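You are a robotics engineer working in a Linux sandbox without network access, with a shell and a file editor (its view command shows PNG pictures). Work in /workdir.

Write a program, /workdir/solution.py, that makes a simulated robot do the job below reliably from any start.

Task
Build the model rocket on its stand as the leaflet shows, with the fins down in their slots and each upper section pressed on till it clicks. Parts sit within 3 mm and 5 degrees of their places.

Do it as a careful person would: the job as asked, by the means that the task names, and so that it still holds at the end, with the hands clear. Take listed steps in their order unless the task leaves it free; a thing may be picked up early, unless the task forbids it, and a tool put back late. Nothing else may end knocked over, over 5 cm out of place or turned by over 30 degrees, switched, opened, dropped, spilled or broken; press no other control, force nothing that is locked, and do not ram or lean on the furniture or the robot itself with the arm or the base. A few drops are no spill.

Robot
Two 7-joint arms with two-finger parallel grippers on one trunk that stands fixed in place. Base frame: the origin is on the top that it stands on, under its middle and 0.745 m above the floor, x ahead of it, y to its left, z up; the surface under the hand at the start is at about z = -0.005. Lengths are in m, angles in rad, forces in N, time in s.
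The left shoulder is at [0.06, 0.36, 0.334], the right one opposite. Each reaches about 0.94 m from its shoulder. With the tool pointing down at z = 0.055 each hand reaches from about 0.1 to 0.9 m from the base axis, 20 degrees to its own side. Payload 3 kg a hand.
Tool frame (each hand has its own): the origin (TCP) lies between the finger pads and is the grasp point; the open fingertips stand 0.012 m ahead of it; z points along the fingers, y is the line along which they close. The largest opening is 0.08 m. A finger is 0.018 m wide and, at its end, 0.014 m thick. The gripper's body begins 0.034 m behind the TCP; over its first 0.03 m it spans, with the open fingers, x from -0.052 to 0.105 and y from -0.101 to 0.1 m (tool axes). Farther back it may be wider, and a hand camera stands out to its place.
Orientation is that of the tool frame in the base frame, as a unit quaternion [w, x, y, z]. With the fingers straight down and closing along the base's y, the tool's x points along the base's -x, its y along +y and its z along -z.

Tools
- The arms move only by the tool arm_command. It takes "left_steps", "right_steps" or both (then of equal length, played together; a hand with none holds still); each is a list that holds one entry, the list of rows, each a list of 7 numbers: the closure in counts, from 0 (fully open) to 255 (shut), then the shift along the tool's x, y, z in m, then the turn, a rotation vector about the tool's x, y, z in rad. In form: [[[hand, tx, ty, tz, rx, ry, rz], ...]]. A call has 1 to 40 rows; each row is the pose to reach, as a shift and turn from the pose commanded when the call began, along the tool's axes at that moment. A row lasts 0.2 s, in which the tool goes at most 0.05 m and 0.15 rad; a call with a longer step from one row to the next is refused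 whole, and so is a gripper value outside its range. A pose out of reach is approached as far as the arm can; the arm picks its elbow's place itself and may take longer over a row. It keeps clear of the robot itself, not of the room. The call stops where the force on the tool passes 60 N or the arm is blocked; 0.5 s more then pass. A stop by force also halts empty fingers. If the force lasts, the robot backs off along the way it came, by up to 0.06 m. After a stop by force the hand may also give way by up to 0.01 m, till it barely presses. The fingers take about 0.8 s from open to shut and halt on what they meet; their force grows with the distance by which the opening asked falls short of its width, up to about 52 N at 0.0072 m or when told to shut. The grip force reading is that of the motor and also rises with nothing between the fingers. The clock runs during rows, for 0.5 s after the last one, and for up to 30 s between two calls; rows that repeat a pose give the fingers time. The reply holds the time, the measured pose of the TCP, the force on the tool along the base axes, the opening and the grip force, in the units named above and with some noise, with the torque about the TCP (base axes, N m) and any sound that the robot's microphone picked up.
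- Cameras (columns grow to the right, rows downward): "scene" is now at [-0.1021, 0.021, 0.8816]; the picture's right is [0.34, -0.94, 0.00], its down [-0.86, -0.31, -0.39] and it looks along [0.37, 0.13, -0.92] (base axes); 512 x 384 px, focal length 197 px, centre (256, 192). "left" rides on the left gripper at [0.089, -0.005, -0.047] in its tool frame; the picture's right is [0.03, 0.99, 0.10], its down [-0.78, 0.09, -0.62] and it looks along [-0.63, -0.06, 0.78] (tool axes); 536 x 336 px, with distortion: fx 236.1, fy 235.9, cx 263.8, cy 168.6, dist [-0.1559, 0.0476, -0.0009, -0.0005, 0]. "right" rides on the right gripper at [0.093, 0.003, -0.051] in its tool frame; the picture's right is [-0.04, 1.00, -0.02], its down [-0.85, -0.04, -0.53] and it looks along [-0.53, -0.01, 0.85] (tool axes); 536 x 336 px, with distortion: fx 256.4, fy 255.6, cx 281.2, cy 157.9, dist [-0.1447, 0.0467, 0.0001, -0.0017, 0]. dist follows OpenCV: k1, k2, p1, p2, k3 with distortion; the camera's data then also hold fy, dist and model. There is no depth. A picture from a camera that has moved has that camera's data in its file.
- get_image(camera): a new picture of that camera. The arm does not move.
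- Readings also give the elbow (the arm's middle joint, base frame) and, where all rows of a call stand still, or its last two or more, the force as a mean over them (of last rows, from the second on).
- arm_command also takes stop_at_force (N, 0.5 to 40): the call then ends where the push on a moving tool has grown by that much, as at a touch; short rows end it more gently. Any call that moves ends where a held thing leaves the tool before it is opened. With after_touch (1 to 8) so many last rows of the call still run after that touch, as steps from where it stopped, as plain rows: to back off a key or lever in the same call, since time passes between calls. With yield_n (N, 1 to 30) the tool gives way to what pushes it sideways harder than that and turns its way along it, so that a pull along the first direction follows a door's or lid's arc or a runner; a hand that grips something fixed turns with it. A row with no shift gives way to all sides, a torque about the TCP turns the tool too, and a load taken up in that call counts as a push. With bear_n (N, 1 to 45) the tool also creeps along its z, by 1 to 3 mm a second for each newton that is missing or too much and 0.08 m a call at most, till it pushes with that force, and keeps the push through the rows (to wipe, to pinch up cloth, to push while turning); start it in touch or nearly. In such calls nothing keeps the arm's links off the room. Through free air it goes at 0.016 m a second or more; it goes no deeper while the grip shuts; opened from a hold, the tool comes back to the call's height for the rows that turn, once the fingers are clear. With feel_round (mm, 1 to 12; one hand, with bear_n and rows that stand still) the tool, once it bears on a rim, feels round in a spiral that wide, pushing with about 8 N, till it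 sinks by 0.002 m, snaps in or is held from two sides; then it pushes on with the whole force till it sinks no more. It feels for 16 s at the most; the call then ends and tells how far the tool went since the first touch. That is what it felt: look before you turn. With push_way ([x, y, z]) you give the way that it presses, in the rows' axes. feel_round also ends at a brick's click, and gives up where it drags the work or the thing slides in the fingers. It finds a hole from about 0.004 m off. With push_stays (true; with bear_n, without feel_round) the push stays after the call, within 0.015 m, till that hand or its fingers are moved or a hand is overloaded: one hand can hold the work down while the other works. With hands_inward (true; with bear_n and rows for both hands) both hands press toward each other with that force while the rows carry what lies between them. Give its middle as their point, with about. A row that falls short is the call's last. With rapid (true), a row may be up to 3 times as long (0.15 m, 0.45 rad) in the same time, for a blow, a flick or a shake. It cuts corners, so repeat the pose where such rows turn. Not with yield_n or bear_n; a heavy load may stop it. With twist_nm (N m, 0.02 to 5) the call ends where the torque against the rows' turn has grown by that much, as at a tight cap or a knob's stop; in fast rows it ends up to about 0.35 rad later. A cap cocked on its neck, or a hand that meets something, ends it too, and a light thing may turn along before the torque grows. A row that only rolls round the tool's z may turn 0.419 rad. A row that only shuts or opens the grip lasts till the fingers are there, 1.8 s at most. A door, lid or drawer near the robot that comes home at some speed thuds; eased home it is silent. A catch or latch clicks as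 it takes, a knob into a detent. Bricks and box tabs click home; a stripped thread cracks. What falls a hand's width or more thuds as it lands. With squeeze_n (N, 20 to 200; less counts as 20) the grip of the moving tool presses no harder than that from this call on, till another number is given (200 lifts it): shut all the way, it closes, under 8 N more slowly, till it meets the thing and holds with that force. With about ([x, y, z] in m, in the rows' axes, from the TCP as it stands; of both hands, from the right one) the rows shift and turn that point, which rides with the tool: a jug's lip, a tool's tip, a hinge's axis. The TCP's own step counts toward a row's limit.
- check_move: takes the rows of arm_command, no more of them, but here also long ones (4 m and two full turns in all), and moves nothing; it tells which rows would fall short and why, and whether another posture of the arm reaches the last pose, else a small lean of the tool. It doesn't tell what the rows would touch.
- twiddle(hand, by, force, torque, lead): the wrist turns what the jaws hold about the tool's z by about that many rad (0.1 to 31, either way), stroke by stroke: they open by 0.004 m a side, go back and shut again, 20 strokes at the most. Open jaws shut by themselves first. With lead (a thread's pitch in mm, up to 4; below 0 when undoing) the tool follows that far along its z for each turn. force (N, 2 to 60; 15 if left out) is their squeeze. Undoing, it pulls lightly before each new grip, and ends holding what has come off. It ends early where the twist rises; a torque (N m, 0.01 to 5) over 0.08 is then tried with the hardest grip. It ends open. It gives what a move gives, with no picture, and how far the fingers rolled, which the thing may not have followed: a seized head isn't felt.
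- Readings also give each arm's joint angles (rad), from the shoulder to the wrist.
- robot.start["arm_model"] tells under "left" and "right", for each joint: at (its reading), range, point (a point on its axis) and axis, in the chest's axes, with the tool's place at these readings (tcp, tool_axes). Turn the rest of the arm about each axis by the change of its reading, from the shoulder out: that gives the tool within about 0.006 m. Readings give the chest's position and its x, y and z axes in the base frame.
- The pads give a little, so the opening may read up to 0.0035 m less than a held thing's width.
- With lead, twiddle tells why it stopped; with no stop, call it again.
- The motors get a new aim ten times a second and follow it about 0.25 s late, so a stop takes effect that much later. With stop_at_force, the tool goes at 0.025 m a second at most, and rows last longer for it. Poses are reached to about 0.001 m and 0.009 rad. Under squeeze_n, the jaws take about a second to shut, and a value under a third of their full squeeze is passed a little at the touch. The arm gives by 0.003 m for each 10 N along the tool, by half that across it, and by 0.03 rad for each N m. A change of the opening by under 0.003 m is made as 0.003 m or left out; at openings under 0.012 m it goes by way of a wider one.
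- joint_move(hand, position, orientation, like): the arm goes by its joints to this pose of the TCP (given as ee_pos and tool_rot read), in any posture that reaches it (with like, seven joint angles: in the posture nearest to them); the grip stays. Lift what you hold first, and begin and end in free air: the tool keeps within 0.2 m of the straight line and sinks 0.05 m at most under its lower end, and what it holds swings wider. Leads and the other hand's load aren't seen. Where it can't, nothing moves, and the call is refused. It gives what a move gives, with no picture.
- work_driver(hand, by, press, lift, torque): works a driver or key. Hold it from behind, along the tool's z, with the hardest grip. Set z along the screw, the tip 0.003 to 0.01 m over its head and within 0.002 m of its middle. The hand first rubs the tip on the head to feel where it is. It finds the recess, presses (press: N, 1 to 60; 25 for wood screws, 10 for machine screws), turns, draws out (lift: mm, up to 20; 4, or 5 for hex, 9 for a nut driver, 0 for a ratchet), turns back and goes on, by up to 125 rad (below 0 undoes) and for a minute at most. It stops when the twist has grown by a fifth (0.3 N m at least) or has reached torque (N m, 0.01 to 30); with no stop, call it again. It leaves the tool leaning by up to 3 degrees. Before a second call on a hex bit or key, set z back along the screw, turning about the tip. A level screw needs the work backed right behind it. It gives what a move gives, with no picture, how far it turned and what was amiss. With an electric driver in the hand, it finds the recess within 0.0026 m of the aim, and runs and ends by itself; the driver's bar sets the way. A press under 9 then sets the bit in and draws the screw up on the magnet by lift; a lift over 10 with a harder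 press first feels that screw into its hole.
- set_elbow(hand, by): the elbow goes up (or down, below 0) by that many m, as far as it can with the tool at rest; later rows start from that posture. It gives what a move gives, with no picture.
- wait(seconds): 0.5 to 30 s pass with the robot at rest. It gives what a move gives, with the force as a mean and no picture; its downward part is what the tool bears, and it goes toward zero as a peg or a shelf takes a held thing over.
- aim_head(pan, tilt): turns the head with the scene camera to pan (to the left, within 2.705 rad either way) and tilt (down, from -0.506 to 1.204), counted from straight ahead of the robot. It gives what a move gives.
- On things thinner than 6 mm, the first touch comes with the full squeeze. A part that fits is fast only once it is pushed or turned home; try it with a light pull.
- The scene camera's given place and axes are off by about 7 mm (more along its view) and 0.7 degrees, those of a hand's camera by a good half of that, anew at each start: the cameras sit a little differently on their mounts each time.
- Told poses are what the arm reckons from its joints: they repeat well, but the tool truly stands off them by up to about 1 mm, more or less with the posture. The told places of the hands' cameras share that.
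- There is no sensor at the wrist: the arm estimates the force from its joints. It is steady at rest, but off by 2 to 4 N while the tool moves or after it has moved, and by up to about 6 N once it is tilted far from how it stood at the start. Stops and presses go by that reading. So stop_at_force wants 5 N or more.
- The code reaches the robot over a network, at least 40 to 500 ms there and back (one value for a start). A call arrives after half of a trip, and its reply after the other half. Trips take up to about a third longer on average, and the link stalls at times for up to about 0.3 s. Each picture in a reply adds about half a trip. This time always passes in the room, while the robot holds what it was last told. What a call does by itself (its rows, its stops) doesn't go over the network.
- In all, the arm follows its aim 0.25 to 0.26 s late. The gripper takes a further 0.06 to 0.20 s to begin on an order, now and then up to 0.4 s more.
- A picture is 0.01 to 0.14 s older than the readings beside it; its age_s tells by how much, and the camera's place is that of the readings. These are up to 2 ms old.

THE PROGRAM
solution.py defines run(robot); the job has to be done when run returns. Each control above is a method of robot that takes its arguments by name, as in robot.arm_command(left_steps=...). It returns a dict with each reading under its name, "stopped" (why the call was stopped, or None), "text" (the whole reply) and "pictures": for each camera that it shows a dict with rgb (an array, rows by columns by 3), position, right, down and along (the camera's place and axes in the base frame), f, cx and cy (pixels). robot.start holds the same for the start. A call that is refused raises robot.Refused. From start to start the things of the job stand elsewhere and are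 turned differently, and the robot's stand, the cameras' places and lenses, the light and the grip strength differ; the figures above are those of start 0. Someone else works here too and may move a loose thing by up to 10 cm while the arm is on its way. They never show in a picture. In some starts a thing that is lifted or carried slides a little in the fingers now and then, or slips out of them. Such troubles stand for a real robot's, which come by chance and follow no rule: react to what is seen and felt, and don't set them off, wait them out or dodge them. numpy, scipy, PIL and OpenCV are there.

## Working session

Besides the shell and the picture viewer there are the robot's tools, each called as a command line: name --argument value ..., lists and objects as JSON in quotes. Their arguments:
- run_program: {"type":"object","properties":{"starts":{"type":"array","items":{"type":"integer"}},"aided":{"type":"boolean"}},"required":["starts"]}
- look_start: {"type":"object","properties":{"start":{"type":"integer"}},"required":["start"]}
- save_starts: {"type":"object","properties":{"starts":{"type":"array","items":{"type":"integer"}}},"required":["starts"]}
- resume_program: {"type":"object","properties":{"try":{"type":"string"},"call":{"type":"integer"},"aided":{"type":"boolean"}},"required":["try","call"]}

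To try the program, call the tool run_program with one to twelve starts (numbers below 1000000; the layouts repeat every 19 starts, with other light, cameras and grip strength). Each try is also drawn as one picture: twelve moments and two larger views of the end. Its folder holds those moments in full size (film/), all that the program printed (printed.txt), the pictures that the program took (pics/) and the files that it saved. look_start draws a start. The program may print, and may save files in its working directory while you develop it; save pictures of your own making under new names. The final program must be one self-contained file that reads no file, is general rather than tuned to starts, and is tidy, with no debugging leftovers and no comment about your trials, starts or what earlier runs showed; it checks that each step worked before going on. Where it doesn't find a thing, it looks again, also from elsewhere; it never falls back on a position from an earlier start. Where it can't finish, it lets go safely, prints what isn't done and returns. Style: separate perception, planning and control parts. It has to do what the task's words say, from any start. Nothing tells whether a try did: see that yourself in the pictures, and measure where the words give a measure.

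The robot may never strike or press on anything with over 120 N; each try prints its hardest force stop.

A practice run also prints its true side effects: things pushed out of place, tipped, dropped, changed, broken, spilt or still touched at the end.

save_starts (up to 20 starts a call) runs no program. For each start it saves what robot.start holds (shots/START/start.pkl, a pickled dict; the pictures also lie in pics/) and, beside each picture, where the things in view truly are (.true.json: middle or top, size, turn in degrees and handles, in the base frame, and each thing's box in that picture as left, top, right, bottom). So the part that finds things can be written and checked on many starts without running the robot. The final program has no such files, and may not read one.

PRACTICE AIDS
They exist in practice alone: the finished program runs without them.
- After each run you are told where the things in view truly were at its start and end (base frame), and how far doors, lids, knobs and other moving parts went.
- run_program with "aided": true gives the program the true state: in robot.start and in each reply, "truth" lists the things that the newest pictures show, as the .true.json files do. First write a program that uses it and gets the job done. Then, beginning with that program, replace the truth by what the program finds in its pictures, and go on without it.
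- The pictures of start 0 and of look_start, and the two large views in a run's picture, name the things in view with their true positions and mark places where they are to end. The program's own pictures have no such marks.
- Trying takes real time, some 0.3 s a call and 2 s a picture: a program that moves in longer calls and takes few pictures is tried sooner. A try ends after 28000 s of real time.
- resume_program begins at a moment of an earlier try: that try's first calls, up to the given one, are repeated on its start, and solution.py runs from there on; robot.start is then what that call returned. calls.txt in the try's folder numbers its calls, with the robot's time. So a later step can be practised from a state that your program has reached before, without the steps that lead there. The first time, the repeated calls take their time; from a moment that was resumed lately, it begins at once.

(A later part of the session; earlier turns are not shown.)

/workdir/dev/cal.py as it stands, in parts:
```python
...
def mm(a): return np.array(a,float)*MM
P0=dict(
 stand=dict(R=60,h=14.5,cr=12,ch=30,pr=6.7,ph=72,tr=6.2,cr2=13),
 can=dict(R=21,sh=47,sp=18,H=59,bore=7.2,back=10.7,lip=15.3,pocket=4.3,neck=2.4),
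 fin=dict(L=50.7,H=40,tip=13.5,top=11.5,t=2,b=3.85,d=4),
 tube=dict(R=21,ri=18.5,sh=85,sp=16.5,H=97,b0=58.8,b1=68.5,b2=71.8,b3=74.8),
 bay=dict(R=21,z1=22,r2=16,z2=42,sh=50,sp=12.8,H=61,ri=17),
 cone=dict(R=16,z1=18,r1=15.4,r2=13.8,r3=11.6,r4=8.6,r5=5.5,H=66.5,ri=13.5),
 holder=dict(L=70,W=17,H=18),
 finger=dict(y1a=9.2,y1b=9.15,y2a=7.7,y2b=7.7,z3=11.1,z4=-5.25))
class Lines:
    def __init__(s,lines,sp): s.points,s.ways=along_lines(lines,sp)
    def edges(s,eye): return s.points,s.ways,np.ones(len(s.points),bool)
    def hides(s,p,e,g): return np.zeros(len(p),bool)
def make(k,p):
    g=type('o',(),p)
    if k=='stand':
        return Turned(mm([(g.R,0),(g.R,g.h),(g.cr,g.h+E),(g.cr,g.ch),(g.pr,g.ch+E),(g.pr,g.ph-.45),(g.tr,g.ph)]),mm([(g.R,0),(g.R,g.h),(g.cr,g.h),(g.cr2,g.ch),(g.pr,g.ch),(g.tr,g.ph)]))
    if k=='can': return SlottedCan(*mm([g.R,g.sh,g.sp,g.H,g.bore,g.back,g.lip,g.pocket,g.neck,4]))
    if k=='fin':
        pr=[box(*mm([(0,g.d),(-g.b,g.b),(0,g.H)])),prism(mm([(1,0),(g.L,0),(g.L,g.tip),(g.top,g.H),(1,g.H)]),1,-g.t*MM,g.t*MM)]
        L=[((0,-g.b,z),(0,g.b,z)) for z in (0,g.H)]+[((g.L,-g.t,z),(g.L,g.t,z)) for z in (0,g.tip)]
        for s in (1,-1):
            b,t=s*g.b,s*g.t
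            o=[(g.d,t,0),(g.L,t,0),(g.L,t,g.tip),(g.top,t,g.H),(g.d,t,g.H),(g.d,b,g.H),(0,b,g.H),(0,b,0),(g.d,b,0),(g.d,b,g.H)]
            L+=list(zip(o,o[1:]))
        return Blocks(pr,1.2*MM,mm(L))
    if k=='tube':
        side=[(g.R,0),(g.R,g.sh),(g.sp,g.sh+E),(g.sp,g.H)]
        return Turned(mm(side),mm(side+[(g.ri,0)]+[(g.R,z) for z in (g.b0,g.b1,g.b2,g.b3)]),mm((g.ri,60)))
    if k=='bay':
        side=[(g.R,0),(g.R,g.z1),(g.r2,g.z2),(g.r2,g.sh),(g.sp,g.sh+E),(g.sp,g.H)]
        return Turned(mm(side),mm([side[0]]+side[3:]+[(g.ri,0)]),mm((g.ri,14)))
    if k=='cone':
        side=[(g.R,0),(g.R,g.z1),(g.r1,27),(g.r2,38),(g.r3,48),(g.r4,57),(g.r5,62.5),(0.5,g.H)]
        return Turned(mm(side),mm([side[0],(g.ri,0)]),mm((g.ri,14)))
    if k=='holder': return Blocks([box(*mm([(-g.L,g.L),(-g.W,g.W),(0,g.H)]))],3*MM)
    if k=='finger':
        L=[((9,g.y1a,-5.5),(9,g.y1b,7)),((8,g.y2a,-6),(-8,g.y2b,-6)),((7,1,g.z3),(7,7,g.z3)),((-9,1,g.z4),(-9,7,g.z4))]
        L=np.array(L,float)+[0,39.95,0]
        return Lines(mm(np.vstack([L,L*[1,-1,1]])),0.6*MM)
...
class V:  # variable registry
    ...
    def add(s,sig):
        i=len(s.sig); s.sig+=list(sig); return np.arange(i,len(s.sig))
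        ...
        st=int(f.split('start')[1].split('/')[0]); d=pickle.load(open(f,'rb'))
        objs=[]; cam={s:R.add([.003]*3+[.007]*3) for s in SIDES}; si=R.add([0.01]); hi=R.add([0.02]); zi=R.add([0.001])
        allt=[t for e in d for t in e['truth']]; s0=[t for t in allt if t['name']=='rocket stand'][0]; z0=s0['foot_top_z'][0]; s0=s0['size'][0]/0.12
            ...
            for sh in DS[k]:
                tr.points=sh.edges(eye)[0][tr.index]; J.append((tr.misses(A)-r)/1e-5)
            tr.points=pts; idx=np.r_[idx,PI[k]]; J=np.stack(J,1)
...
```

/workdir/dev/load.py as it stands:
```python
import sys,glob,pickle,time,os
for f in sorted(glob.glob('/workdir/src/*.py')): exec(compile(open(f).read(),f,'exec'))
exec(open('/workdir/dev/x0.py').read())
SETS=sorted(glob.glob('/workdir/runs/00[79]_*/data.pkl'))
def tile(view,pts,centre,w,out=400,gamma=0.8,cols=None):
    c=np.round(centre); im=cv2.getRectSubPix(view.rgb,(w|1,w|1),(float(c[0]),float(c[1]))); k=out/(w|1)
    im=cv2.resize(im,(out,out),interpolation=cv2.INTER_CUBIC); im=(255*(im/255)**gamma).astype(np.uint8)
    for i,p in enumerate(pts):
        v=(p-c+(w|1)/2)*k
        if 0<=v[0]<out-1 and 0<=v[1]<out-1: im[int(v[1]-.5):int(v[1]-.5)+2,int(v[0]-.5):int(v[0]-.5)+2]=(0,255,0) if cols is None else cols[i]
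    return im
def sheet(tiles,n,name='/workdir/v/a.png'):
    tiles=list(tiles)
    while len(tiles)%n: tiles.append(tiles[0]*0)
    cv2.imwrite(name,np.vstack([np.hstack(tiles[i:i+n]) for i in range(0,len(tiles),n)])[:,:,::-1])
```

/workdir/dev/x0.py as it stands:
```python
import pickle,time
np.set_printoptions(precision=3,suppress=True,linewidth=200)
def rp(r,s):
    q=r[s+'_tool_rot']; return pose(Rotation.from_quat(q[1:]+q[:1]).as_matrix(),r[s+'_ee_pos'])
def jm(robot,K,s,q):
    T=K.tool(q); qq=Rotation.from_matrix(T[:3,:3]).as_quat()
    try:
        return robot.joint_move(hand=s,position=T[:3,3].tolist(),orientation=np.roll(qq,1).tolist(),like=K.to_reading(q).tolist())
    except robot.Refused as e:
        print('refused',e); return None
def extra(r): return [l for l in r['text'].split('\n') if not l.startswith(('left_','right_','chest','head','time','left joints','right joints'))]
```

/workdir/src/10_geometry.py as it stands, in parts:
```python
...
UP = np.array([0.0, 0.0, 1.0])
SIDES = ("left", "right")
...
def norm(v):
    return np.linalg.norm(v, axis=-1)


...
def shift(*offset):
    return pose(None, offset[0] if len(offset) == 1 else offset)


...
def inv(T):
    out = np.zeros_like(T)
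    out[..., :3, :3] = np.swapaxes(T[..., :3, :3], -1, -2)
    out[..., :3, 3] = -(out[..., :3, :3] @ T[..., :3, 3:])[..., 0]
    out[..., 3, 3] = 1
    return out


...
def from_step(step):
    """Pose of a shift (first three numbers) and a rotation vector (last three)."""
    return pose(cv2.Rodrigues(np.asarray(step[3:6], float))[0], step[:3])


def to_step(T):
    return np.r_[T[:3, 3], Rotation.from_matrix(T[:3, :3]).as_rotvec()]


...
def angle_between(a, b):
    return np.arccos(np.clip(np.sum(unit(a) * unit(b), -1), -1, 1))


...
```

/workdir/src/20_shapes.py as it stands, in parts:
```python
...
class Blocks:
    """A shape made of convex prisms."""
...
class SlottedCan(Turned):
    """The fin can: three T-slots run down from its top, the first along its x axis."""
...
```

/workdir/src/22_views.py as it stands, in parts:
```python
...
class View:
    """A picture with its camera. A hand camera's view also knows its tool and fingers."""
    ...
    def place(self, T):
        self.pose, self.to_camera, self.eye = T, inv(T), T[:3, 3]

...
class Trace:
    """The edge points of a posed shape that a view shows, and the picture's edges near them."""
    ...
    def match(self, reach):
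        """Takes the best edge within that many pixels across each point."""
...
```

View /workdir/v/a.png

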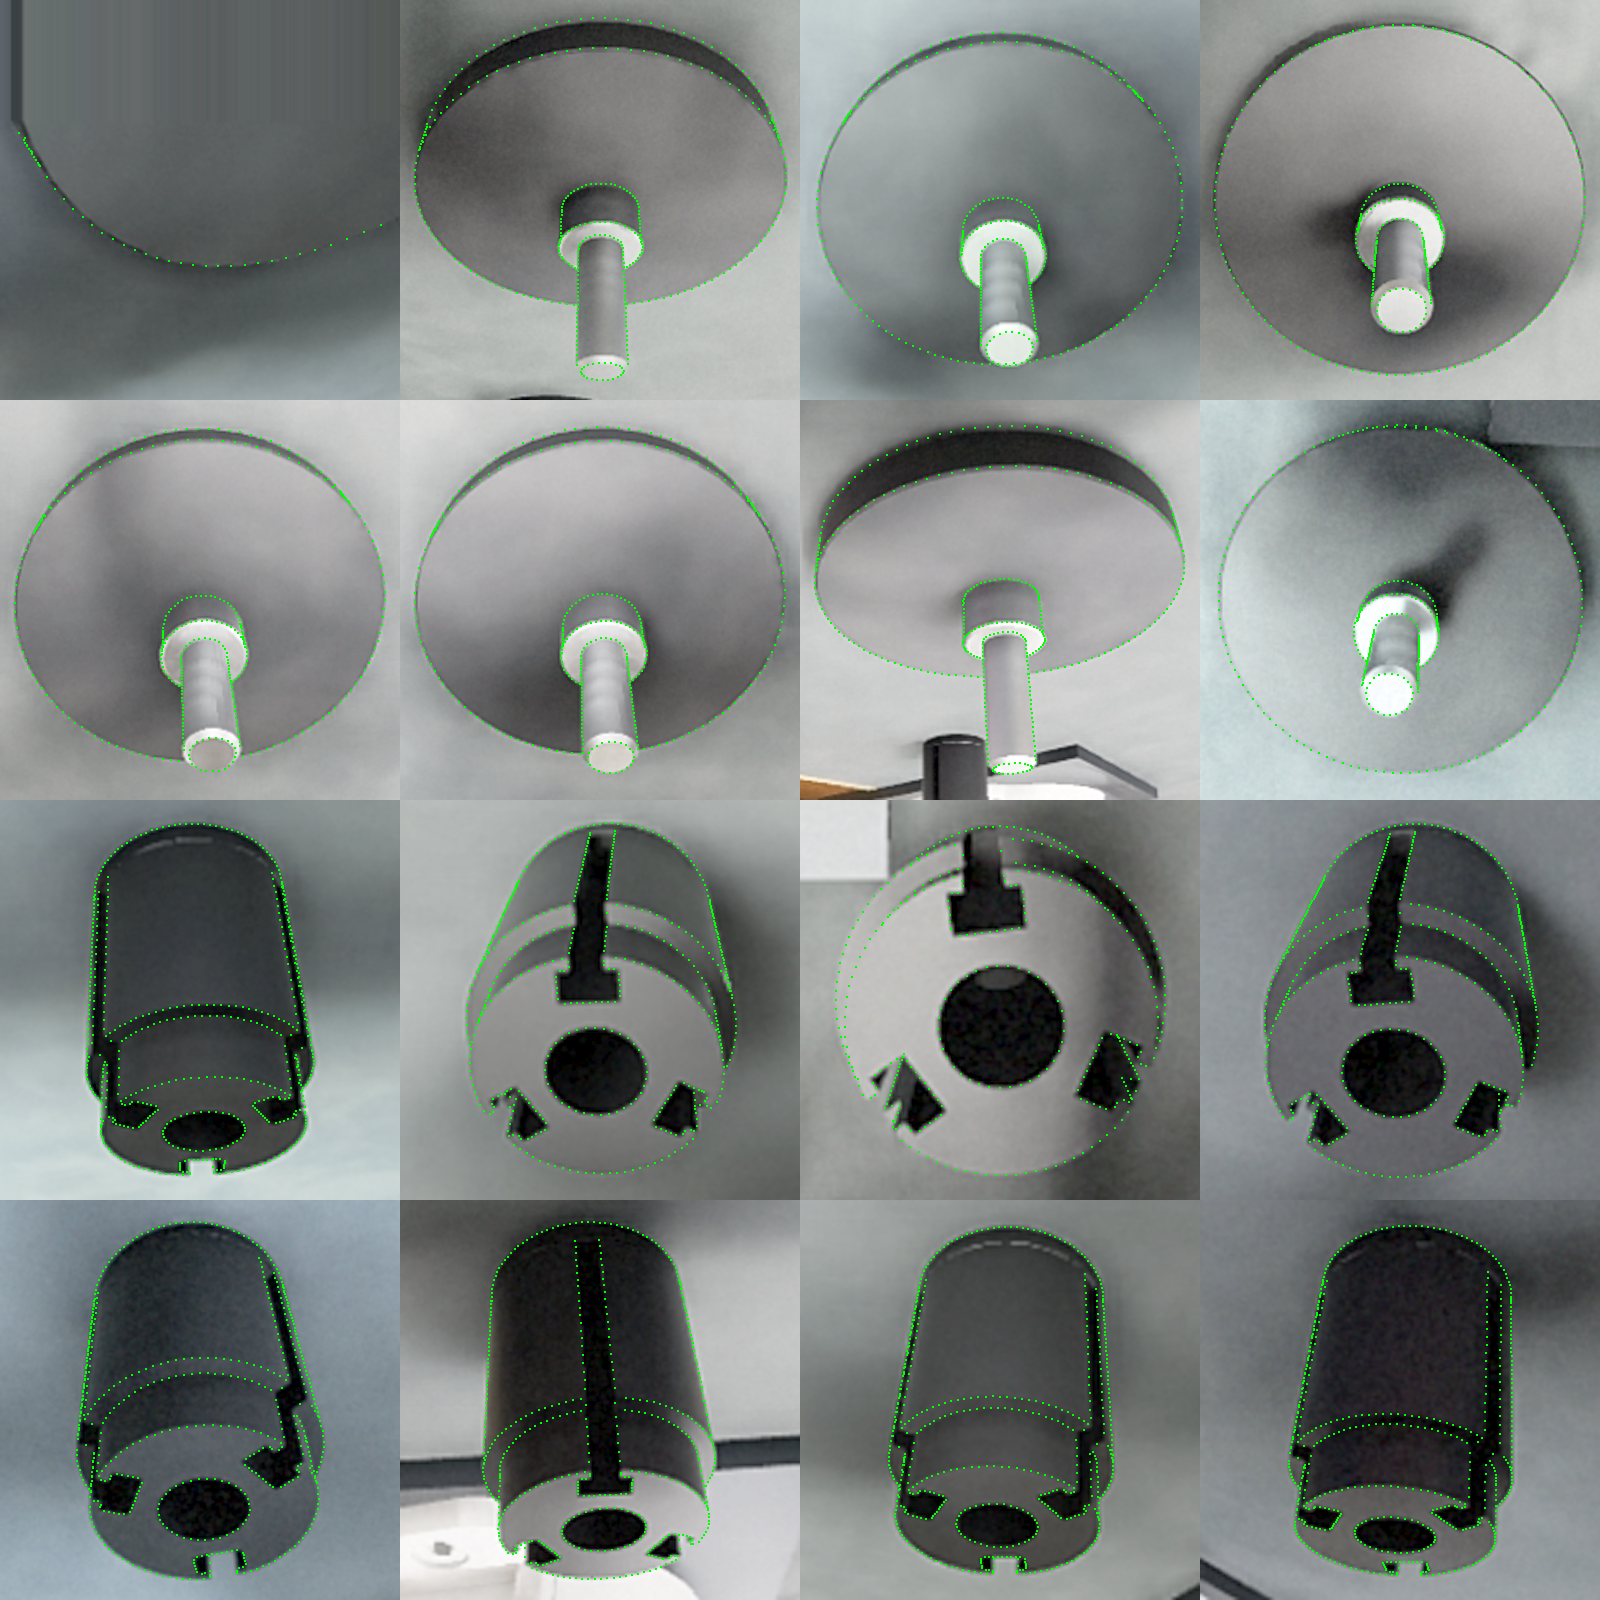

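View /workdir/v/b.png

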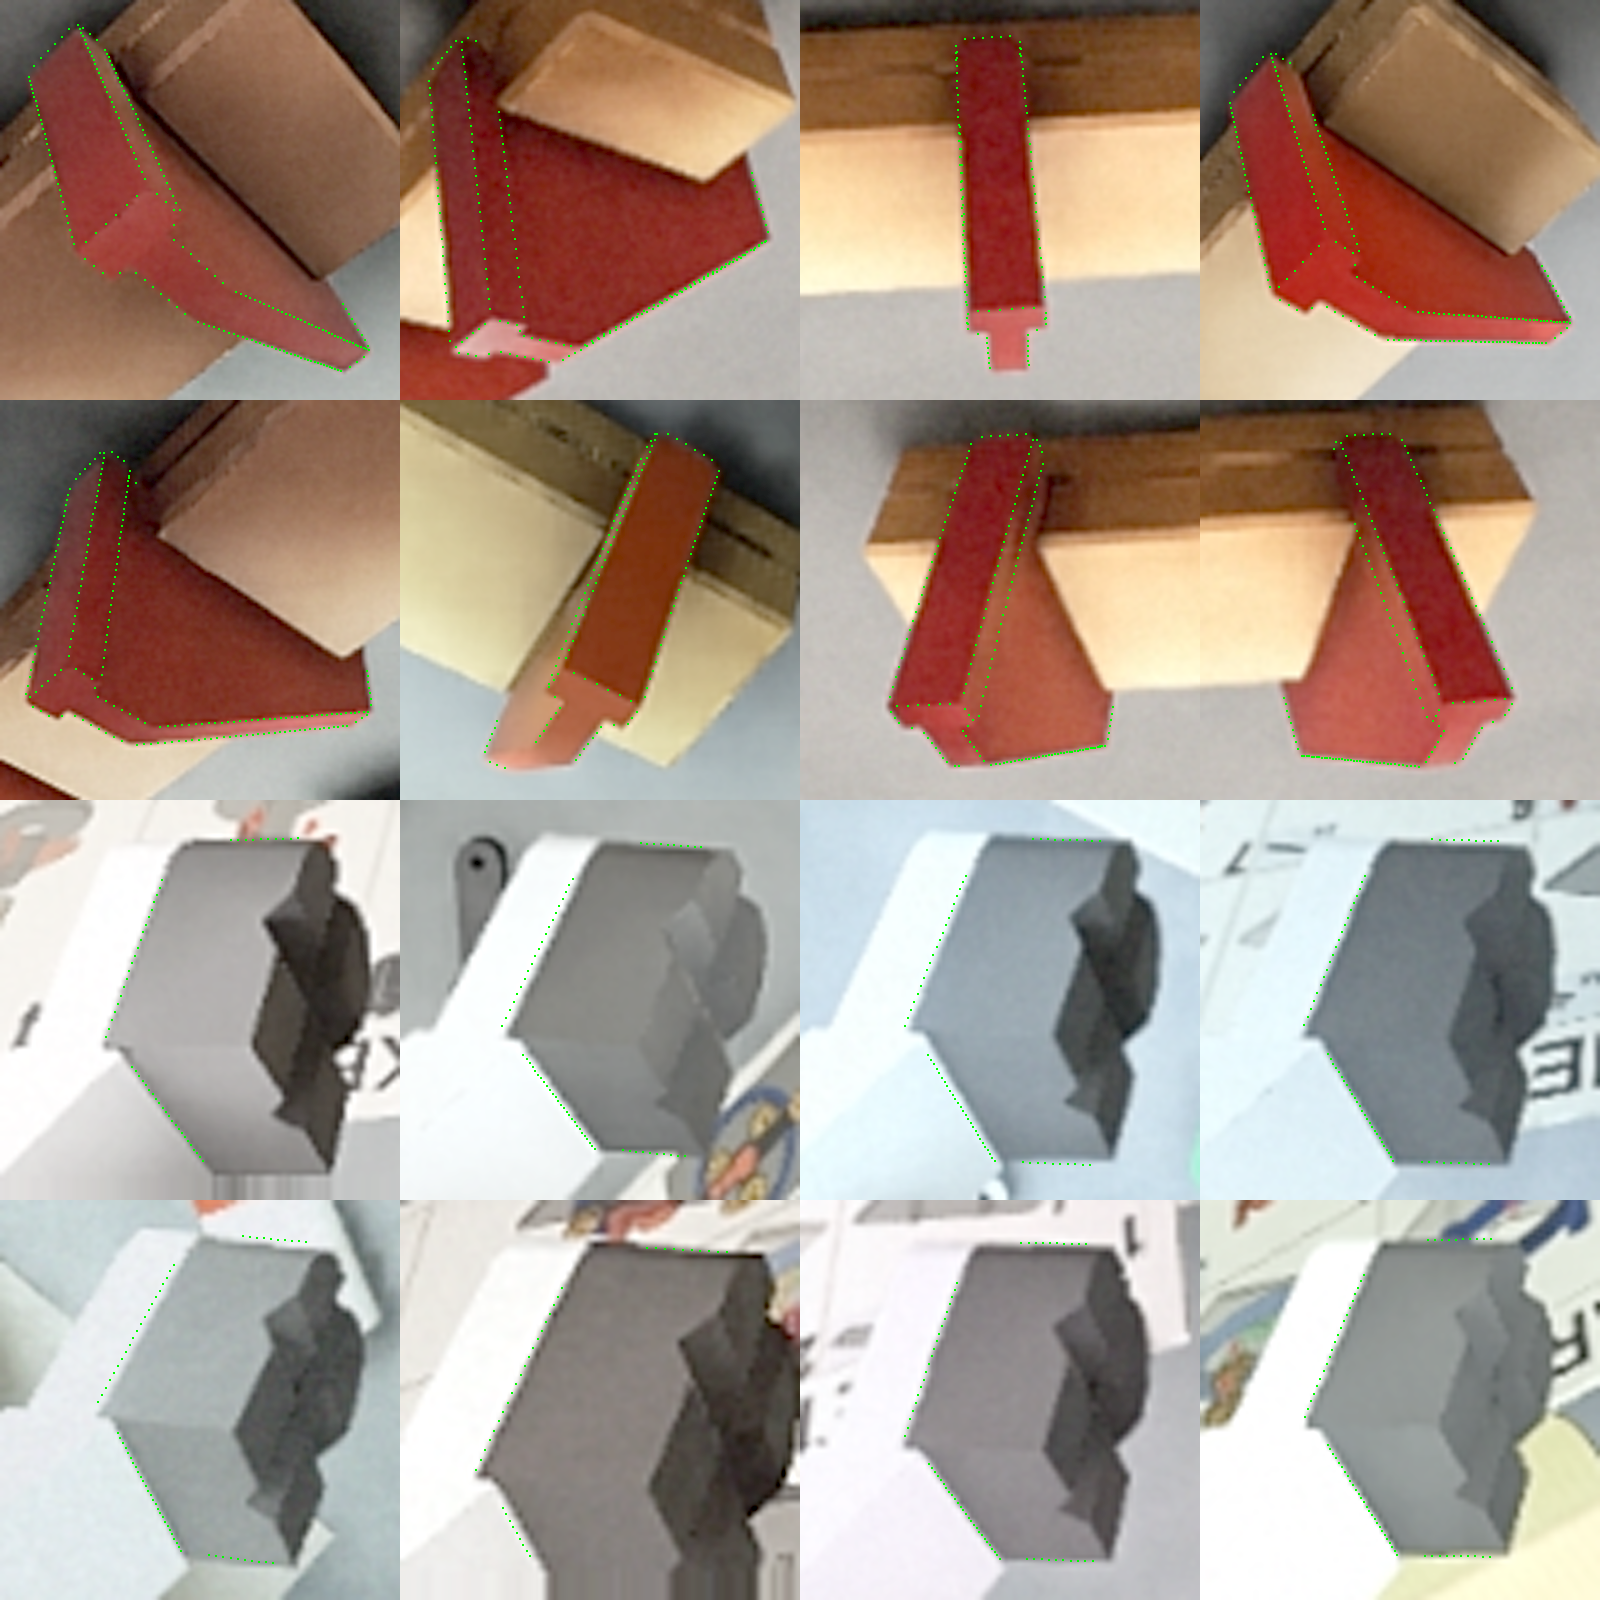

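```bash
cd /workdir && cat > dev/t2.py <<'EOF'
exec(open('/workdir/dev/load.py').read())
cal=pickle.load(open('dev/cal.pkl','rb'))
L=mm([((9,9.29,-5.5),(9,9.26,7)),((8,7.85,-6),(-8,7.85,-6)),((7,1,11.12),(7,7,11.12)),((-9,1,-5.28),(-9,7,-5.28))])+[0,0.0799/2,0]
L=np.vstack([L,L*[1,-1,1]])
np.set_printoptions(precision=2,formatter={'float':'{:5.2f}'.format})
for f in SETS:
    st=int(f.split('start')[1].split('/')[0]); d=pickle.load(open(f,'rb'))
    for s in SIDES:
        V=[View(e['pic']) for e in d if e['side']==s]; e=[e for e in d if e['side']==s]
        M=inv(rp(e[0]['read'],s))@V[0].told@from_step(cal[st]['cam'][s]); R=[]
        for v in V:
            v.place(M); r=[]
            for i,l in enumerate(L):
                t=Trace(v,Blocks([],0.0006,[l]),np.eye(4))
                if len(t.points)<3: r.append(np.nan); continue
                t.match(2); dd=(t.found-t.pixels)
                r.append(np.median(dd[:,0 if i%4<2 else 1]))
            R.append(r)
        print('%2d'%st,s[0],np.median(R,0),np.std(R,0)[[0,1,4,5]],'w %.4f'%np.mean([x['read'][s+'_width'] for x in e]),'%.0f'%V[0].focal[0])
EOF
python3 dev/t2.py
```

```text
 0 l [ 0.07  0.59  0.94  0.68  0.54 -0.12  0.89  0.95] [ 0.09  0.04  0.02  0.11] w 0.0799 236
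 0 r [-0.51 -0.41  0.19  0.07 -0.40 -0.29  0.30 -0.03] [ 0.03  0.05  0.15  0.04] w 0.0799 256
 1 l [-0.11   nan  0.33   nan  0.33   nan -0.27   nan] [ 0.07   nan  0.02   nan] w 0.0799 279
 1 r [-0.17  0.01  0.35  0.50 -0.11 -0.22  0.45  0.22] [ 0.02  0.10  0.17  0.07] w 0.0799 248
 6 l [-0.09  0.22  0.60   nan -0.01   nan -0.20   nan] [ 0.13  0.07  0.02   nan] w 0.0801 251
 6 r [-0.39 -0.28 -0.16   nan -0.55 -0.27  0.13   nan] [ 0.07  0.13  0.18  0.07] w 0.0801 293
10 l [ 0.03   nan  0.13   nan  0.28  0.42 -0.07   nan] [ 0.14   nan  0.07  0.11] w 0.0801 292
10 r [-0.16 -0.80 -0.72 -0.75  0.38  0.84 -0.23 -0.89] [ 0.02  0.08  0.14  0.11] w 0.0801 234
11 l [ 0.68  0.20  0.12   nan  0.13  0.32 -0.16   nan] [ 0.11  0.08  0.02  0.13] w 0.0800 266
11 r [ 0.02   nan  0.59   nan  0.25 -0.43  1.14  1.11] [ 0.03   nan  0.13  0.09] w 0.0800 265
13 l [ 0.02  0.08  0.17 -0.07  0.34  0.45 -0.14 -0.02] [ 0.20  0.12  0.12  0.09] w 0.0799 227
13 r [-0.04  0.08  0.11  0.19  0.28  0.28  0.13 -0.08] [ 0.02  0.07  0.15  0.10] w 0.0799 283
14 l [-0.17  0.41  1.13  0.53 -0.42 -1.06  1.12  0.71] [ 0.20  0.09  0.03  0.12] w 0.0801 269
14 r [ 0.67  0.58 -0.30  0.33 -0.77 -0.65  0.36  0.09] [ 0.05  0.06  0.19  0.22] w 0.0801 273
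16 l [-0.82 -0.82  0.02 -0.25 -0.46 -0.21 -0.02   nan] [ 0.09  0.05  0.05  0.07] w 0.0800 284
16 r [ 0.01  0.02  0.13  0.11 -0.18 -0.38  0.57  0.21] [ 0.03  0.08  0.11  0.04] w 0.0800 238
17 l [ 0.65   nan -0.34   nan  0.10   nan -0.17   nan] [ 0.16   nan  0.07   nan] w 0.0799 295
17 r [-0.47 -0.93 -0.69 -0.34 -0.40 -0.02 -0.36 -0.41] [ 0.03  0.09  0.18  0.03] w 0.0799 284
 2 l [-0.06  0.27  0.63   nan  0.43  0.21  0.60  0.56] [ 0.13  0.12  0.04  0.10] w 0.0799 282
 2 r [ 0.40 -0.23 -0.82   nan -0.23  0.61 -0.51 -0.72] [ 0.10  0.07  0.14  0.05] w 0.0799 276
 3 l [-0.08 -0.21  0.02 -0.15 -0.72 -0.15 -0.52 -0.39] [ 0.12  0.08  0.05  0.05] w 0.0801 285
 3 r [-0.08  0.30  0.31  0.69  0.23 -0.36  0.96  0.87] [ 0.07  0.10  0.17  0.08] w 0.0801 278
 5 l [ 0.08 -0.62 -0.56 -0.83  0.39  0.89 -0.59 -0.66] [ 0.14  0.09  0.05  0.08] w 0.0800 253
 5 r [ 0.17  0.02 -0.36  0.01  0.68  0.41  0.38  0.06] [ 0.07  0.05  0.18  0.05] w 0.0800 235
 8 l [-0.12 -0.19  0.18   nan -0.02  0.22 -0.04   nan] [ 0.10  0.07  0.04  0.07] w 0.0800 284
 8 r [ 0.45   nan -0.34   nan  0.57   nan  0.77   nan] [ 0.03   nan  0.16   nan] w 0.0800 263
```

View /workdir/v/c.png

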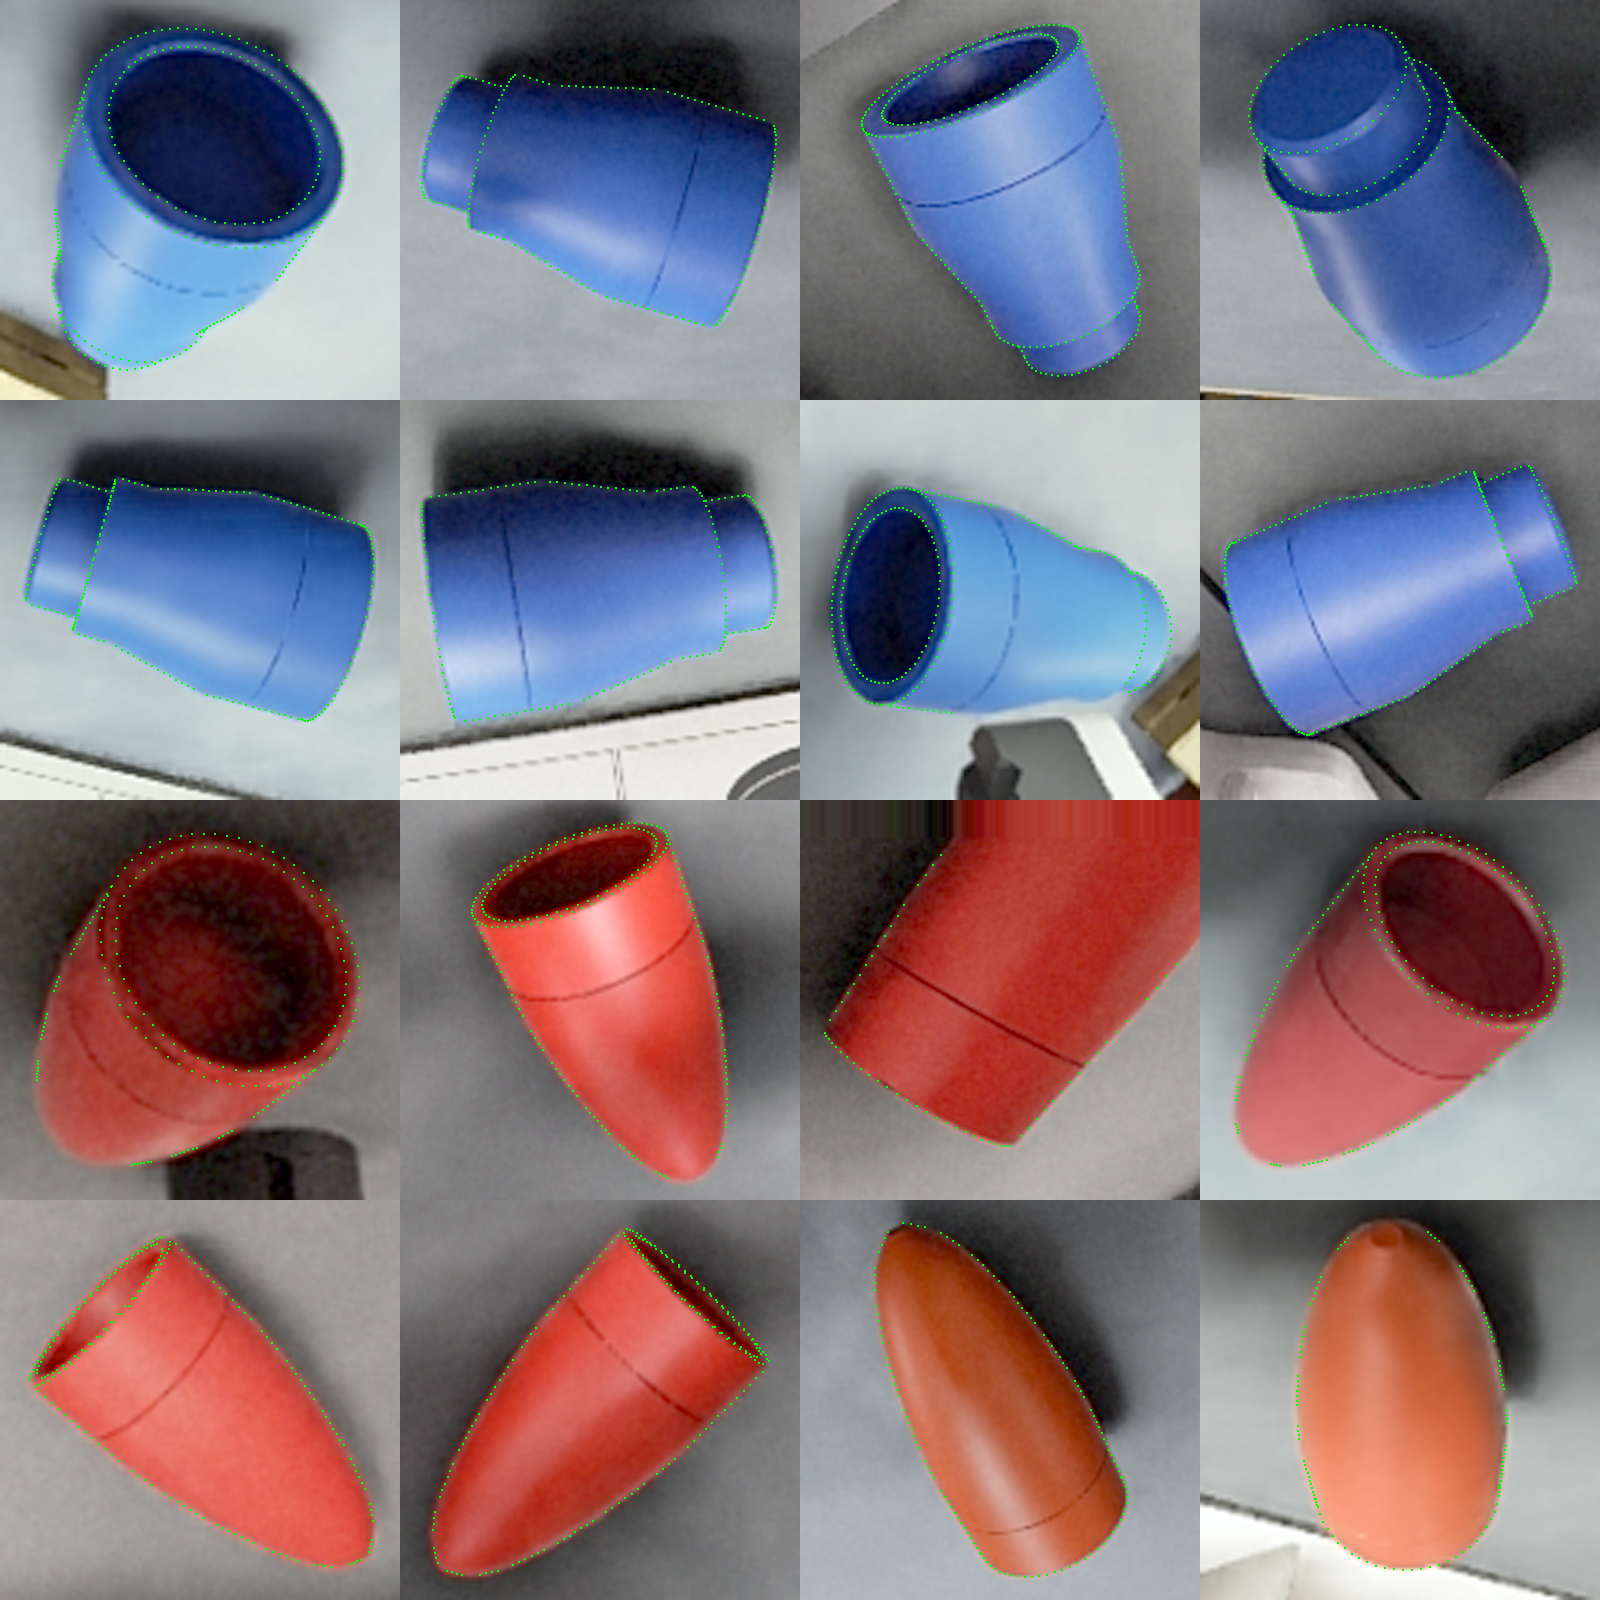

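```bash
cd /workdir && python3 - <<'EOF'
s=open('dev/cal.py').read()
a=s.index('P0=dict('); b=s.index('class Lines')
s=s[:a]+'''P0=dict(
 stand=dict(R=60,z0=0.7,h=14.7,cr=12.7,ch=30.5,pr=6.9,ph=71.8,tr=5.6,cr2=13,pz=70.6,h2=15.2),
 can=dict(R=21,z0=0.3,sh=46.7,sp=18,H=58.8,bore=7.2,back=11.1,lip=16,pocket=4.24,neck=2.4),
 fin=dict(L=50.7,H=39.5,tip=15,top=12.6,t=2.05,b=3.9,d=4.2),
 tube=dict(R=21.1,ri=18.5,sh=85,sp=16.5,H=97,b0=58.25,b1=68,b2=71.3,b3=74.1),
 bay=dict(R=21,z0=0.8,z1=22,r2=16,z2=42,sh=50,sp=12.9,H=60.5,ri=17),
 cone=dict(R=16,z1=18,r1=15.4,r2=13.8,r3=11.6,r4=8.6,r5=5.5,H=66,ri=14.3),
 holder=dict(L=70,W=17,H=17.5),
 finger=dict(y1a=9.29,y1b=9.26,y2a=7.85,y2b=7.85,z3=11.1,z4=-5.28))
'''+s[b:]
s=s.replace("mm([(g.R,0),(g.R,g.h),(g.cr,g.h),(g.cr2,g.ch),(g.pr,g.ch),(g.tr,g.ph)])","mm([(g.R,g.z0),(g.R,g.h),(g.cr,g.h2),(g.cr2,g.ch),(g.pr,g.ch),(g.pr,g.pz),(g.tr,g.ph)])").replace("(g.pr,g.ph-.45)","(g.pr,g.pz)")
s=s.replace("if k=='can': return SlottedCan(*mm([g.R,g.sh,g.sp,g.H,g.bore,g.back,g.lip,g.pocket,g.neck,4]))","if k=='can':\n        c=SlottedCan(*mm([g.R,g.sh,g.sp,g.H,g.bore,g.back,g.lip,g.pocket,g.neck,5])); c.points[c.points[:,2]==0,2]=g.z0*MM; return c")
s=s.replace("mm([side[0]]+side[3:]+[(g.ri,0)])","mm([(g.R,g.z0)]+side[3:]+[(g.ri,0)])").replace("(0.5,g.H)]","(2,g.H)]")
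s=s.replace("for z in (0,g.H)]+[((g.L","for z in (g.H,)]+[((g.L")
s=s.replace("            L+=list(zip(o,o[1:]))","            l=list(zip(o,o[1:])); del l[7]; L+=l")
s=s.replace("tr.points=sh.edges(eye)[0][tr.index]; J.append","tr.points=sh.edges(eye)[0][tr.index] if len(sh.edges(eye)[0])==len(SH[k].edges(eye)[0]) else pts; J.append")
s=s.replace("si=R.add([0.01])","si=R.add([0.003])").replace("zi=R.add([0.001])","zi=R.add([0.0004])")
open('dev/cal.py','w').write(s)
EOF
time python3 dev/cal.py "[(12,0),(8,0),(5,0),(3,1),(3,1),(2,1),(2,1),(2,1),(2,1)]" | cut -c1-200 | head -32
cat > dev/t3.py <<'EOF'
exec(open('/workdir/dev/load.py').read())
cal=pickle.load(open('dev/cal.pkl','rb')); R={}
for st,c in cal.items():
    H=[T for k,T in c['objs'] if k=='holder'][0]; hs=norm(H[:3,0]); H=H@np.diag([1/hs]*3+[1]); F=[]
    for k,T in c['objs']:
        R.setdefault(k,[]).append([(T[2,3]-c['z'])/c['s']*1000,np.degrees(angle_between(T[:3,2],UP))])
        if k=='fin': F.append(to_step(inv(H)@T@np.diag([1/c['s']]*3+[1])@shift(.02535*c['s'],0,0))*[1000,1000,1000,57.3,57.3,57.3])
    print(st,round(hs,3),round(c['s'],3),*np.round(sorted(F,key=lambda f:f[0]),1))
for k in R: print(k,np.median(R[k],0),np.std(R[k],0))
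EOF
python3 dev/t3.py
```

```text
0 12 {'finger': 7.17, 'stand': 3.94, 'fin': 4.02, 'bay': 3.58, 'cone': 3.84, 'can': 4.52, 'tube': 4.17, 'holder': 4.67} 18
1 8 {'finger': 0.49, 'stand': 0.47, 'fin': 0.31, 'bay': 0.46, 'cone': 0.42, 'can': 0.37, 'tube': 0.3, 'holder': 0.6} 16
2 5 {'finger': 0.35, 'stand': 0.4, 'fin': 0.19, 'bay': 0.39, 'cone': 0.3, 'can': 0.21, 'tube': 0.25, 'holder': 0.4} 15
3 3 {'finger': 0.34, 'stand': 0.4, 'fin': 0.18, 'bay': 0.38, 'cone': 0.27, 'can': 0.19, 'tube': 0.24, 'holder': 0.37} 10
4 3 {'finger': 0.33, 'stand': 0.34, 'fin': 0.17, 'bay': 0.28, 'cone': 0.26, 'can': 0.18, 'tube': 0.2, 'holder': 0.36} 10
5 2 {'finger': 0.34, 'stand': 0.32, 'fin': 0.16, 'bay': 0.28, 'cone': 0.25, 'can': 0.17, 'tube': 0.18, 'holder': 0.35} 10
6 2 {'finger': 0.33, 'stand': 0.31, 'fin': 0.16, 'bay': 0.26, 'cone': 0.23, 'can': 0.17, 'tube': 0.17, 'holder': 0.34} 10
7 2 {'finger': 0.32, 'stand': 0.28, 'fin': 0.15, 'bay': 0.26, 'cone': 0.23, 'can': 0.17, 'tube': 0.17, 'holder': 0.35} 10
8 2 {'finger': 0.33, 'stand': 0.27, 'fin': 0.15, 'bay': 0.25, 'cone': 0.23, 'can': 0.17, 'tube': 0.18, 'holder': 0.34} 10
stand R=60.24, z0=2.19, h=14.92, cr=12.81, ch=30.86, pr=6.91, ph=71.93, tr=5.63, cr2=13.01, pz=70.12, h2=15.77  sd [0.03 0.07 0.05 0.03 0.06 0.01 0.07 0.03 0.02 0.07 0.09]
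can R=21.00, z0=0.12, sh=46.77, sp=18.03, H=58.86, bore=7.22, back=11.12, lip=15.98, pocket=4.24, neck=2.38  sd [0.   0.06 0.06 0.01 0.06 0.01 0.02 0.03 0.02 0.01]
fin L=50.71, H=39.89, tip=15.69, top=12.60, t=2.08, b=3.92, d=4.22  sd [0.03 0.07 0.07 0.04 0.01 0.01 0.02]
tube R=21.18, ri=18.49, sh=85.00, sp=16.43, H=96.82, b0=58.16, b1=67.88, b2=71.19, b3=73.98  sd [0.01 0.06 0.05 0.03 0.05 0.04 0.04 0.04 0.04]
bay R=20.97, z0=-0.40, z1=21.83, r2=15.99, z2=41.89, sh=49.66, sp=12.98, H=59.41, ri=16.79  sd [0.02 0.04 0.16 0.02 0.17 0.05 0.02 0.05 0.03]
cone R=15.90, z1=20.52, r1=15.39, r2=13.72, r3=11.49, r4=8.49, r5=5.34, H=65.35, ri=15.49  sd [0.02 0.73 0.04 0.04 0.04 0.05 0.07 0.12 0.04]
holder L=70.00, W=16.96, H=17.20  sd [0.   0.02 0.05]
finger y1a=9.31, y1b=9.27, y2a=7.77, y2b=7.77, z3=11.21, z4=-5.20  sd [0.03 0.03 0.07 0.07 0.06 0.06]
0 s 0.9583 0.9515 z 0.0001 [-1.488 -2.771 -0.241 -0.372 -9.286  6.465] [-3.985  4.625 -0.775 -0.116 -2.382  3.84 ]
1 s 1.0500 1.0427 z 0.0005 [-2.407 -4.36  -6.951 -5.197 -6.124  0.698] [ 2.616 -1.979  0.784  3.748 -7.42  -1.293]
6 s 0.9917 0.9838 z 0.0005 [ 3.675 -2.684  3.813 -1.298  0.954 -1.966] [ 2.864  3.22  -0.485  1.863 -3.333  1.192]
10 s 0.9833 0.9813 z -0.0002 [ 1.715 -1.733  1.263  2.904 -2.956 -3.695] [-0.621 -1.983 -5.789 -2.607 -5.403 -2.393]
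11 s 0.9750 0.9732 z 0.0007 [-1.544  4.843  5.932 -7.545 -1.594 -6.134] [ 1.053 -0.751 -0.312  0.214 -2.364  5.704]
13 s 1.0250 1.0201 z 0.0003 [ 2.759 -0.549 -1.132  4.892 -7.004  1.733] [ 1.561 -1.093 -5.199 -0.425  0.809 -2.275]
14 s 1.0583 1.0533 z 0.0009 [  1.558   2.23   -5.869  -7.117  -3.92  -11.   ] [ 0.536  1.341 -1.937  2.513  4.691  8.844]
16 s 1.0000 0.9990 z 0.0005 [-0.49  -1.111  4.349 -1.555 -1.312 -2.096] [-2.249  0.424  2.565  0.43   5.237 -4.153]
17 s 0.9667 0.9648 z -0.0000 [-2.555 -2.023  3.545 -0.627 -3.139 -2.844] [ 1.167 -1.934  1.186  0.397  2.292 -0.775]
2 s 0.9583 0.9535 z 0.0002 [-2.326  1.564 -6.718  5.946 -2.432  2.369] [-0.719  1.217 -2.475  0.515  5.794  5.005]
3 s 1.0500 1.0477 z -0.0009 [ 1.575 -2.756 -2.411  1.624 -2.945  0.708] [-5.557  3.153  0.351  4.394 -6.653  0.815]
5 s 0.9833 0.9783 z 0.0001 [ 0.569 -3.146 -6.623  5.525 -2.58  -4.403] [-3.03  -3.814  4.706 -3.192  1.111 -2.82 ]
8 s 0.9917 0.9892 z 0.0008 [ 0.727 -3.123  0.303  3.018  4.372 -6.927] [ 2.112 -3.368  3.906 -3.512  3.811 -3.026]
view nuisance rms [0.264 0.288 0.274 0.262 0.204 0.201]
bad [(0, 'r', 'holder', 0.77), (1, 'l', 'f', 1.15), (1, 'l', 'holder', 0.94), (13, 'l', 'holder', 0.81), (14, 'r', 'f', 0.77), (17, 'l', 'f', 0.96), (2, 'r', 'f', 0.76), (2, 'r', 'f', 0.82), (5, 'r', 
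0 0.984 0.951 [-49.4  -0.9   7.4   0.1   0.   89.9] [ 0.2 -0.9  7.4  0.1 -0.  89.9] [49.5  2.7  7.3  0.3  0.3 89.4]
1 0.95 1.043 [-47.5  -1.4   7.5   0.2   0.2  90. ] [-0.2 -1.1  7.4  0.3  0.1 89.8] [47.1 -1.2  7.3 -0.1  0.  90.1]
6 0.998 0.984 [-49.8   3.5   8.2   0.2   0.   90.5] [-0.4  1.8  8.1  0.1  0.  90.8] [49.6 -1.4  7.9  0.2  0.1 90. ]
10 1.075 0.981 [-54.7   1.4   8.6   0.2   0.1  89. ] [-0.3 -1.5  8.3  0.1 -0.1 89.9] [53.7 -1.6  8.3  0.2  0.1 89.8]
11 0.973 0.973 [-48.7  -1.4   7.9   0.2   0.2  89.9] [ 0.1 -1.3  8.   0.1 -0.3 90. ] [48.7 -1.3  7.9 -0.  -0.1 90.2]
13 0.974 1.02 [-48.4   4.4   7.7   0.1  -0.   89.9] [-0.  -1.4  7.5  0.2  0.  90.1] [48.8 -1.5  7.5  0.2 -0.  89.9]
14 0.954 1.053 [-47.6  -3.1   8.   -0.2  -0.   90.1] [-0.2 -4.9  7.8 -0.1  0.1 90.5] [47.4 -1.5  7.6 -0.5  0.  89.9]
16 1.022 0.999 [-51.6   1.7   8.2  -0.   -0.1  90. ] [ 0.1 -1.3  8.2  0.1  0.  89.9] [51.1 -1.4  8.3  0.1  0.2 89.7]
17 1.017 0.965 [-51.    0.8   8.4   0.1   0.   91.7] [ 0.  -1.5  8.4 -0.1 -0.2 90. ] [50.8 -1.5  8.4 -0.  -0.1 89.9]
2 1.005 0.954 [-50.3  -1.3   7.8   0.1  -0.2  90.1] [ 0.2 -1.4  7.8 -0.1 -0.1 90. ] [ 50.9 -10.6   7.7   0.1  -0.1  91.7]
3 0.935 1.048 [-47.   -0.8   8.6   0.1  -0.1  90.1] [-0.5 -0.8  8.6 -0.1 -0.2 90.1] [45.8 -0.8  8.6  0.1  0.1 89.9]
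5 0.984 0.978 [-50.1   0.1   7.7  -0.   -0.1  89.7] [-0.1 -1.6  7.6  0.2  0.  89.6] [49.6 -1.9  7.7 -0.  -0.1 89.6]
8 0.949 0.989 [-47.6  -1.4   7.6   0.1   0.1  90. ] [ 0.  -1.3  7.6 -0.1 -0.1 90.1] [47.6 -1.2  7.8 -0.1 -0.  90.1]
stand [0. 0.] [0. 0.]
can [0. 0.] [0. 0.]
fin [8.055 0.142] [0.452 0.088]
tube [20.689 90.011] [0.27  0.119]
bay [23.954 99.981] [0.209 0.124]
cone [16.309 93.884] [0.312 0.412]
holder [0. 0.] [0. 0.]
real	1m52.138s
user	2m11.552s
sys	0m2.420s
```

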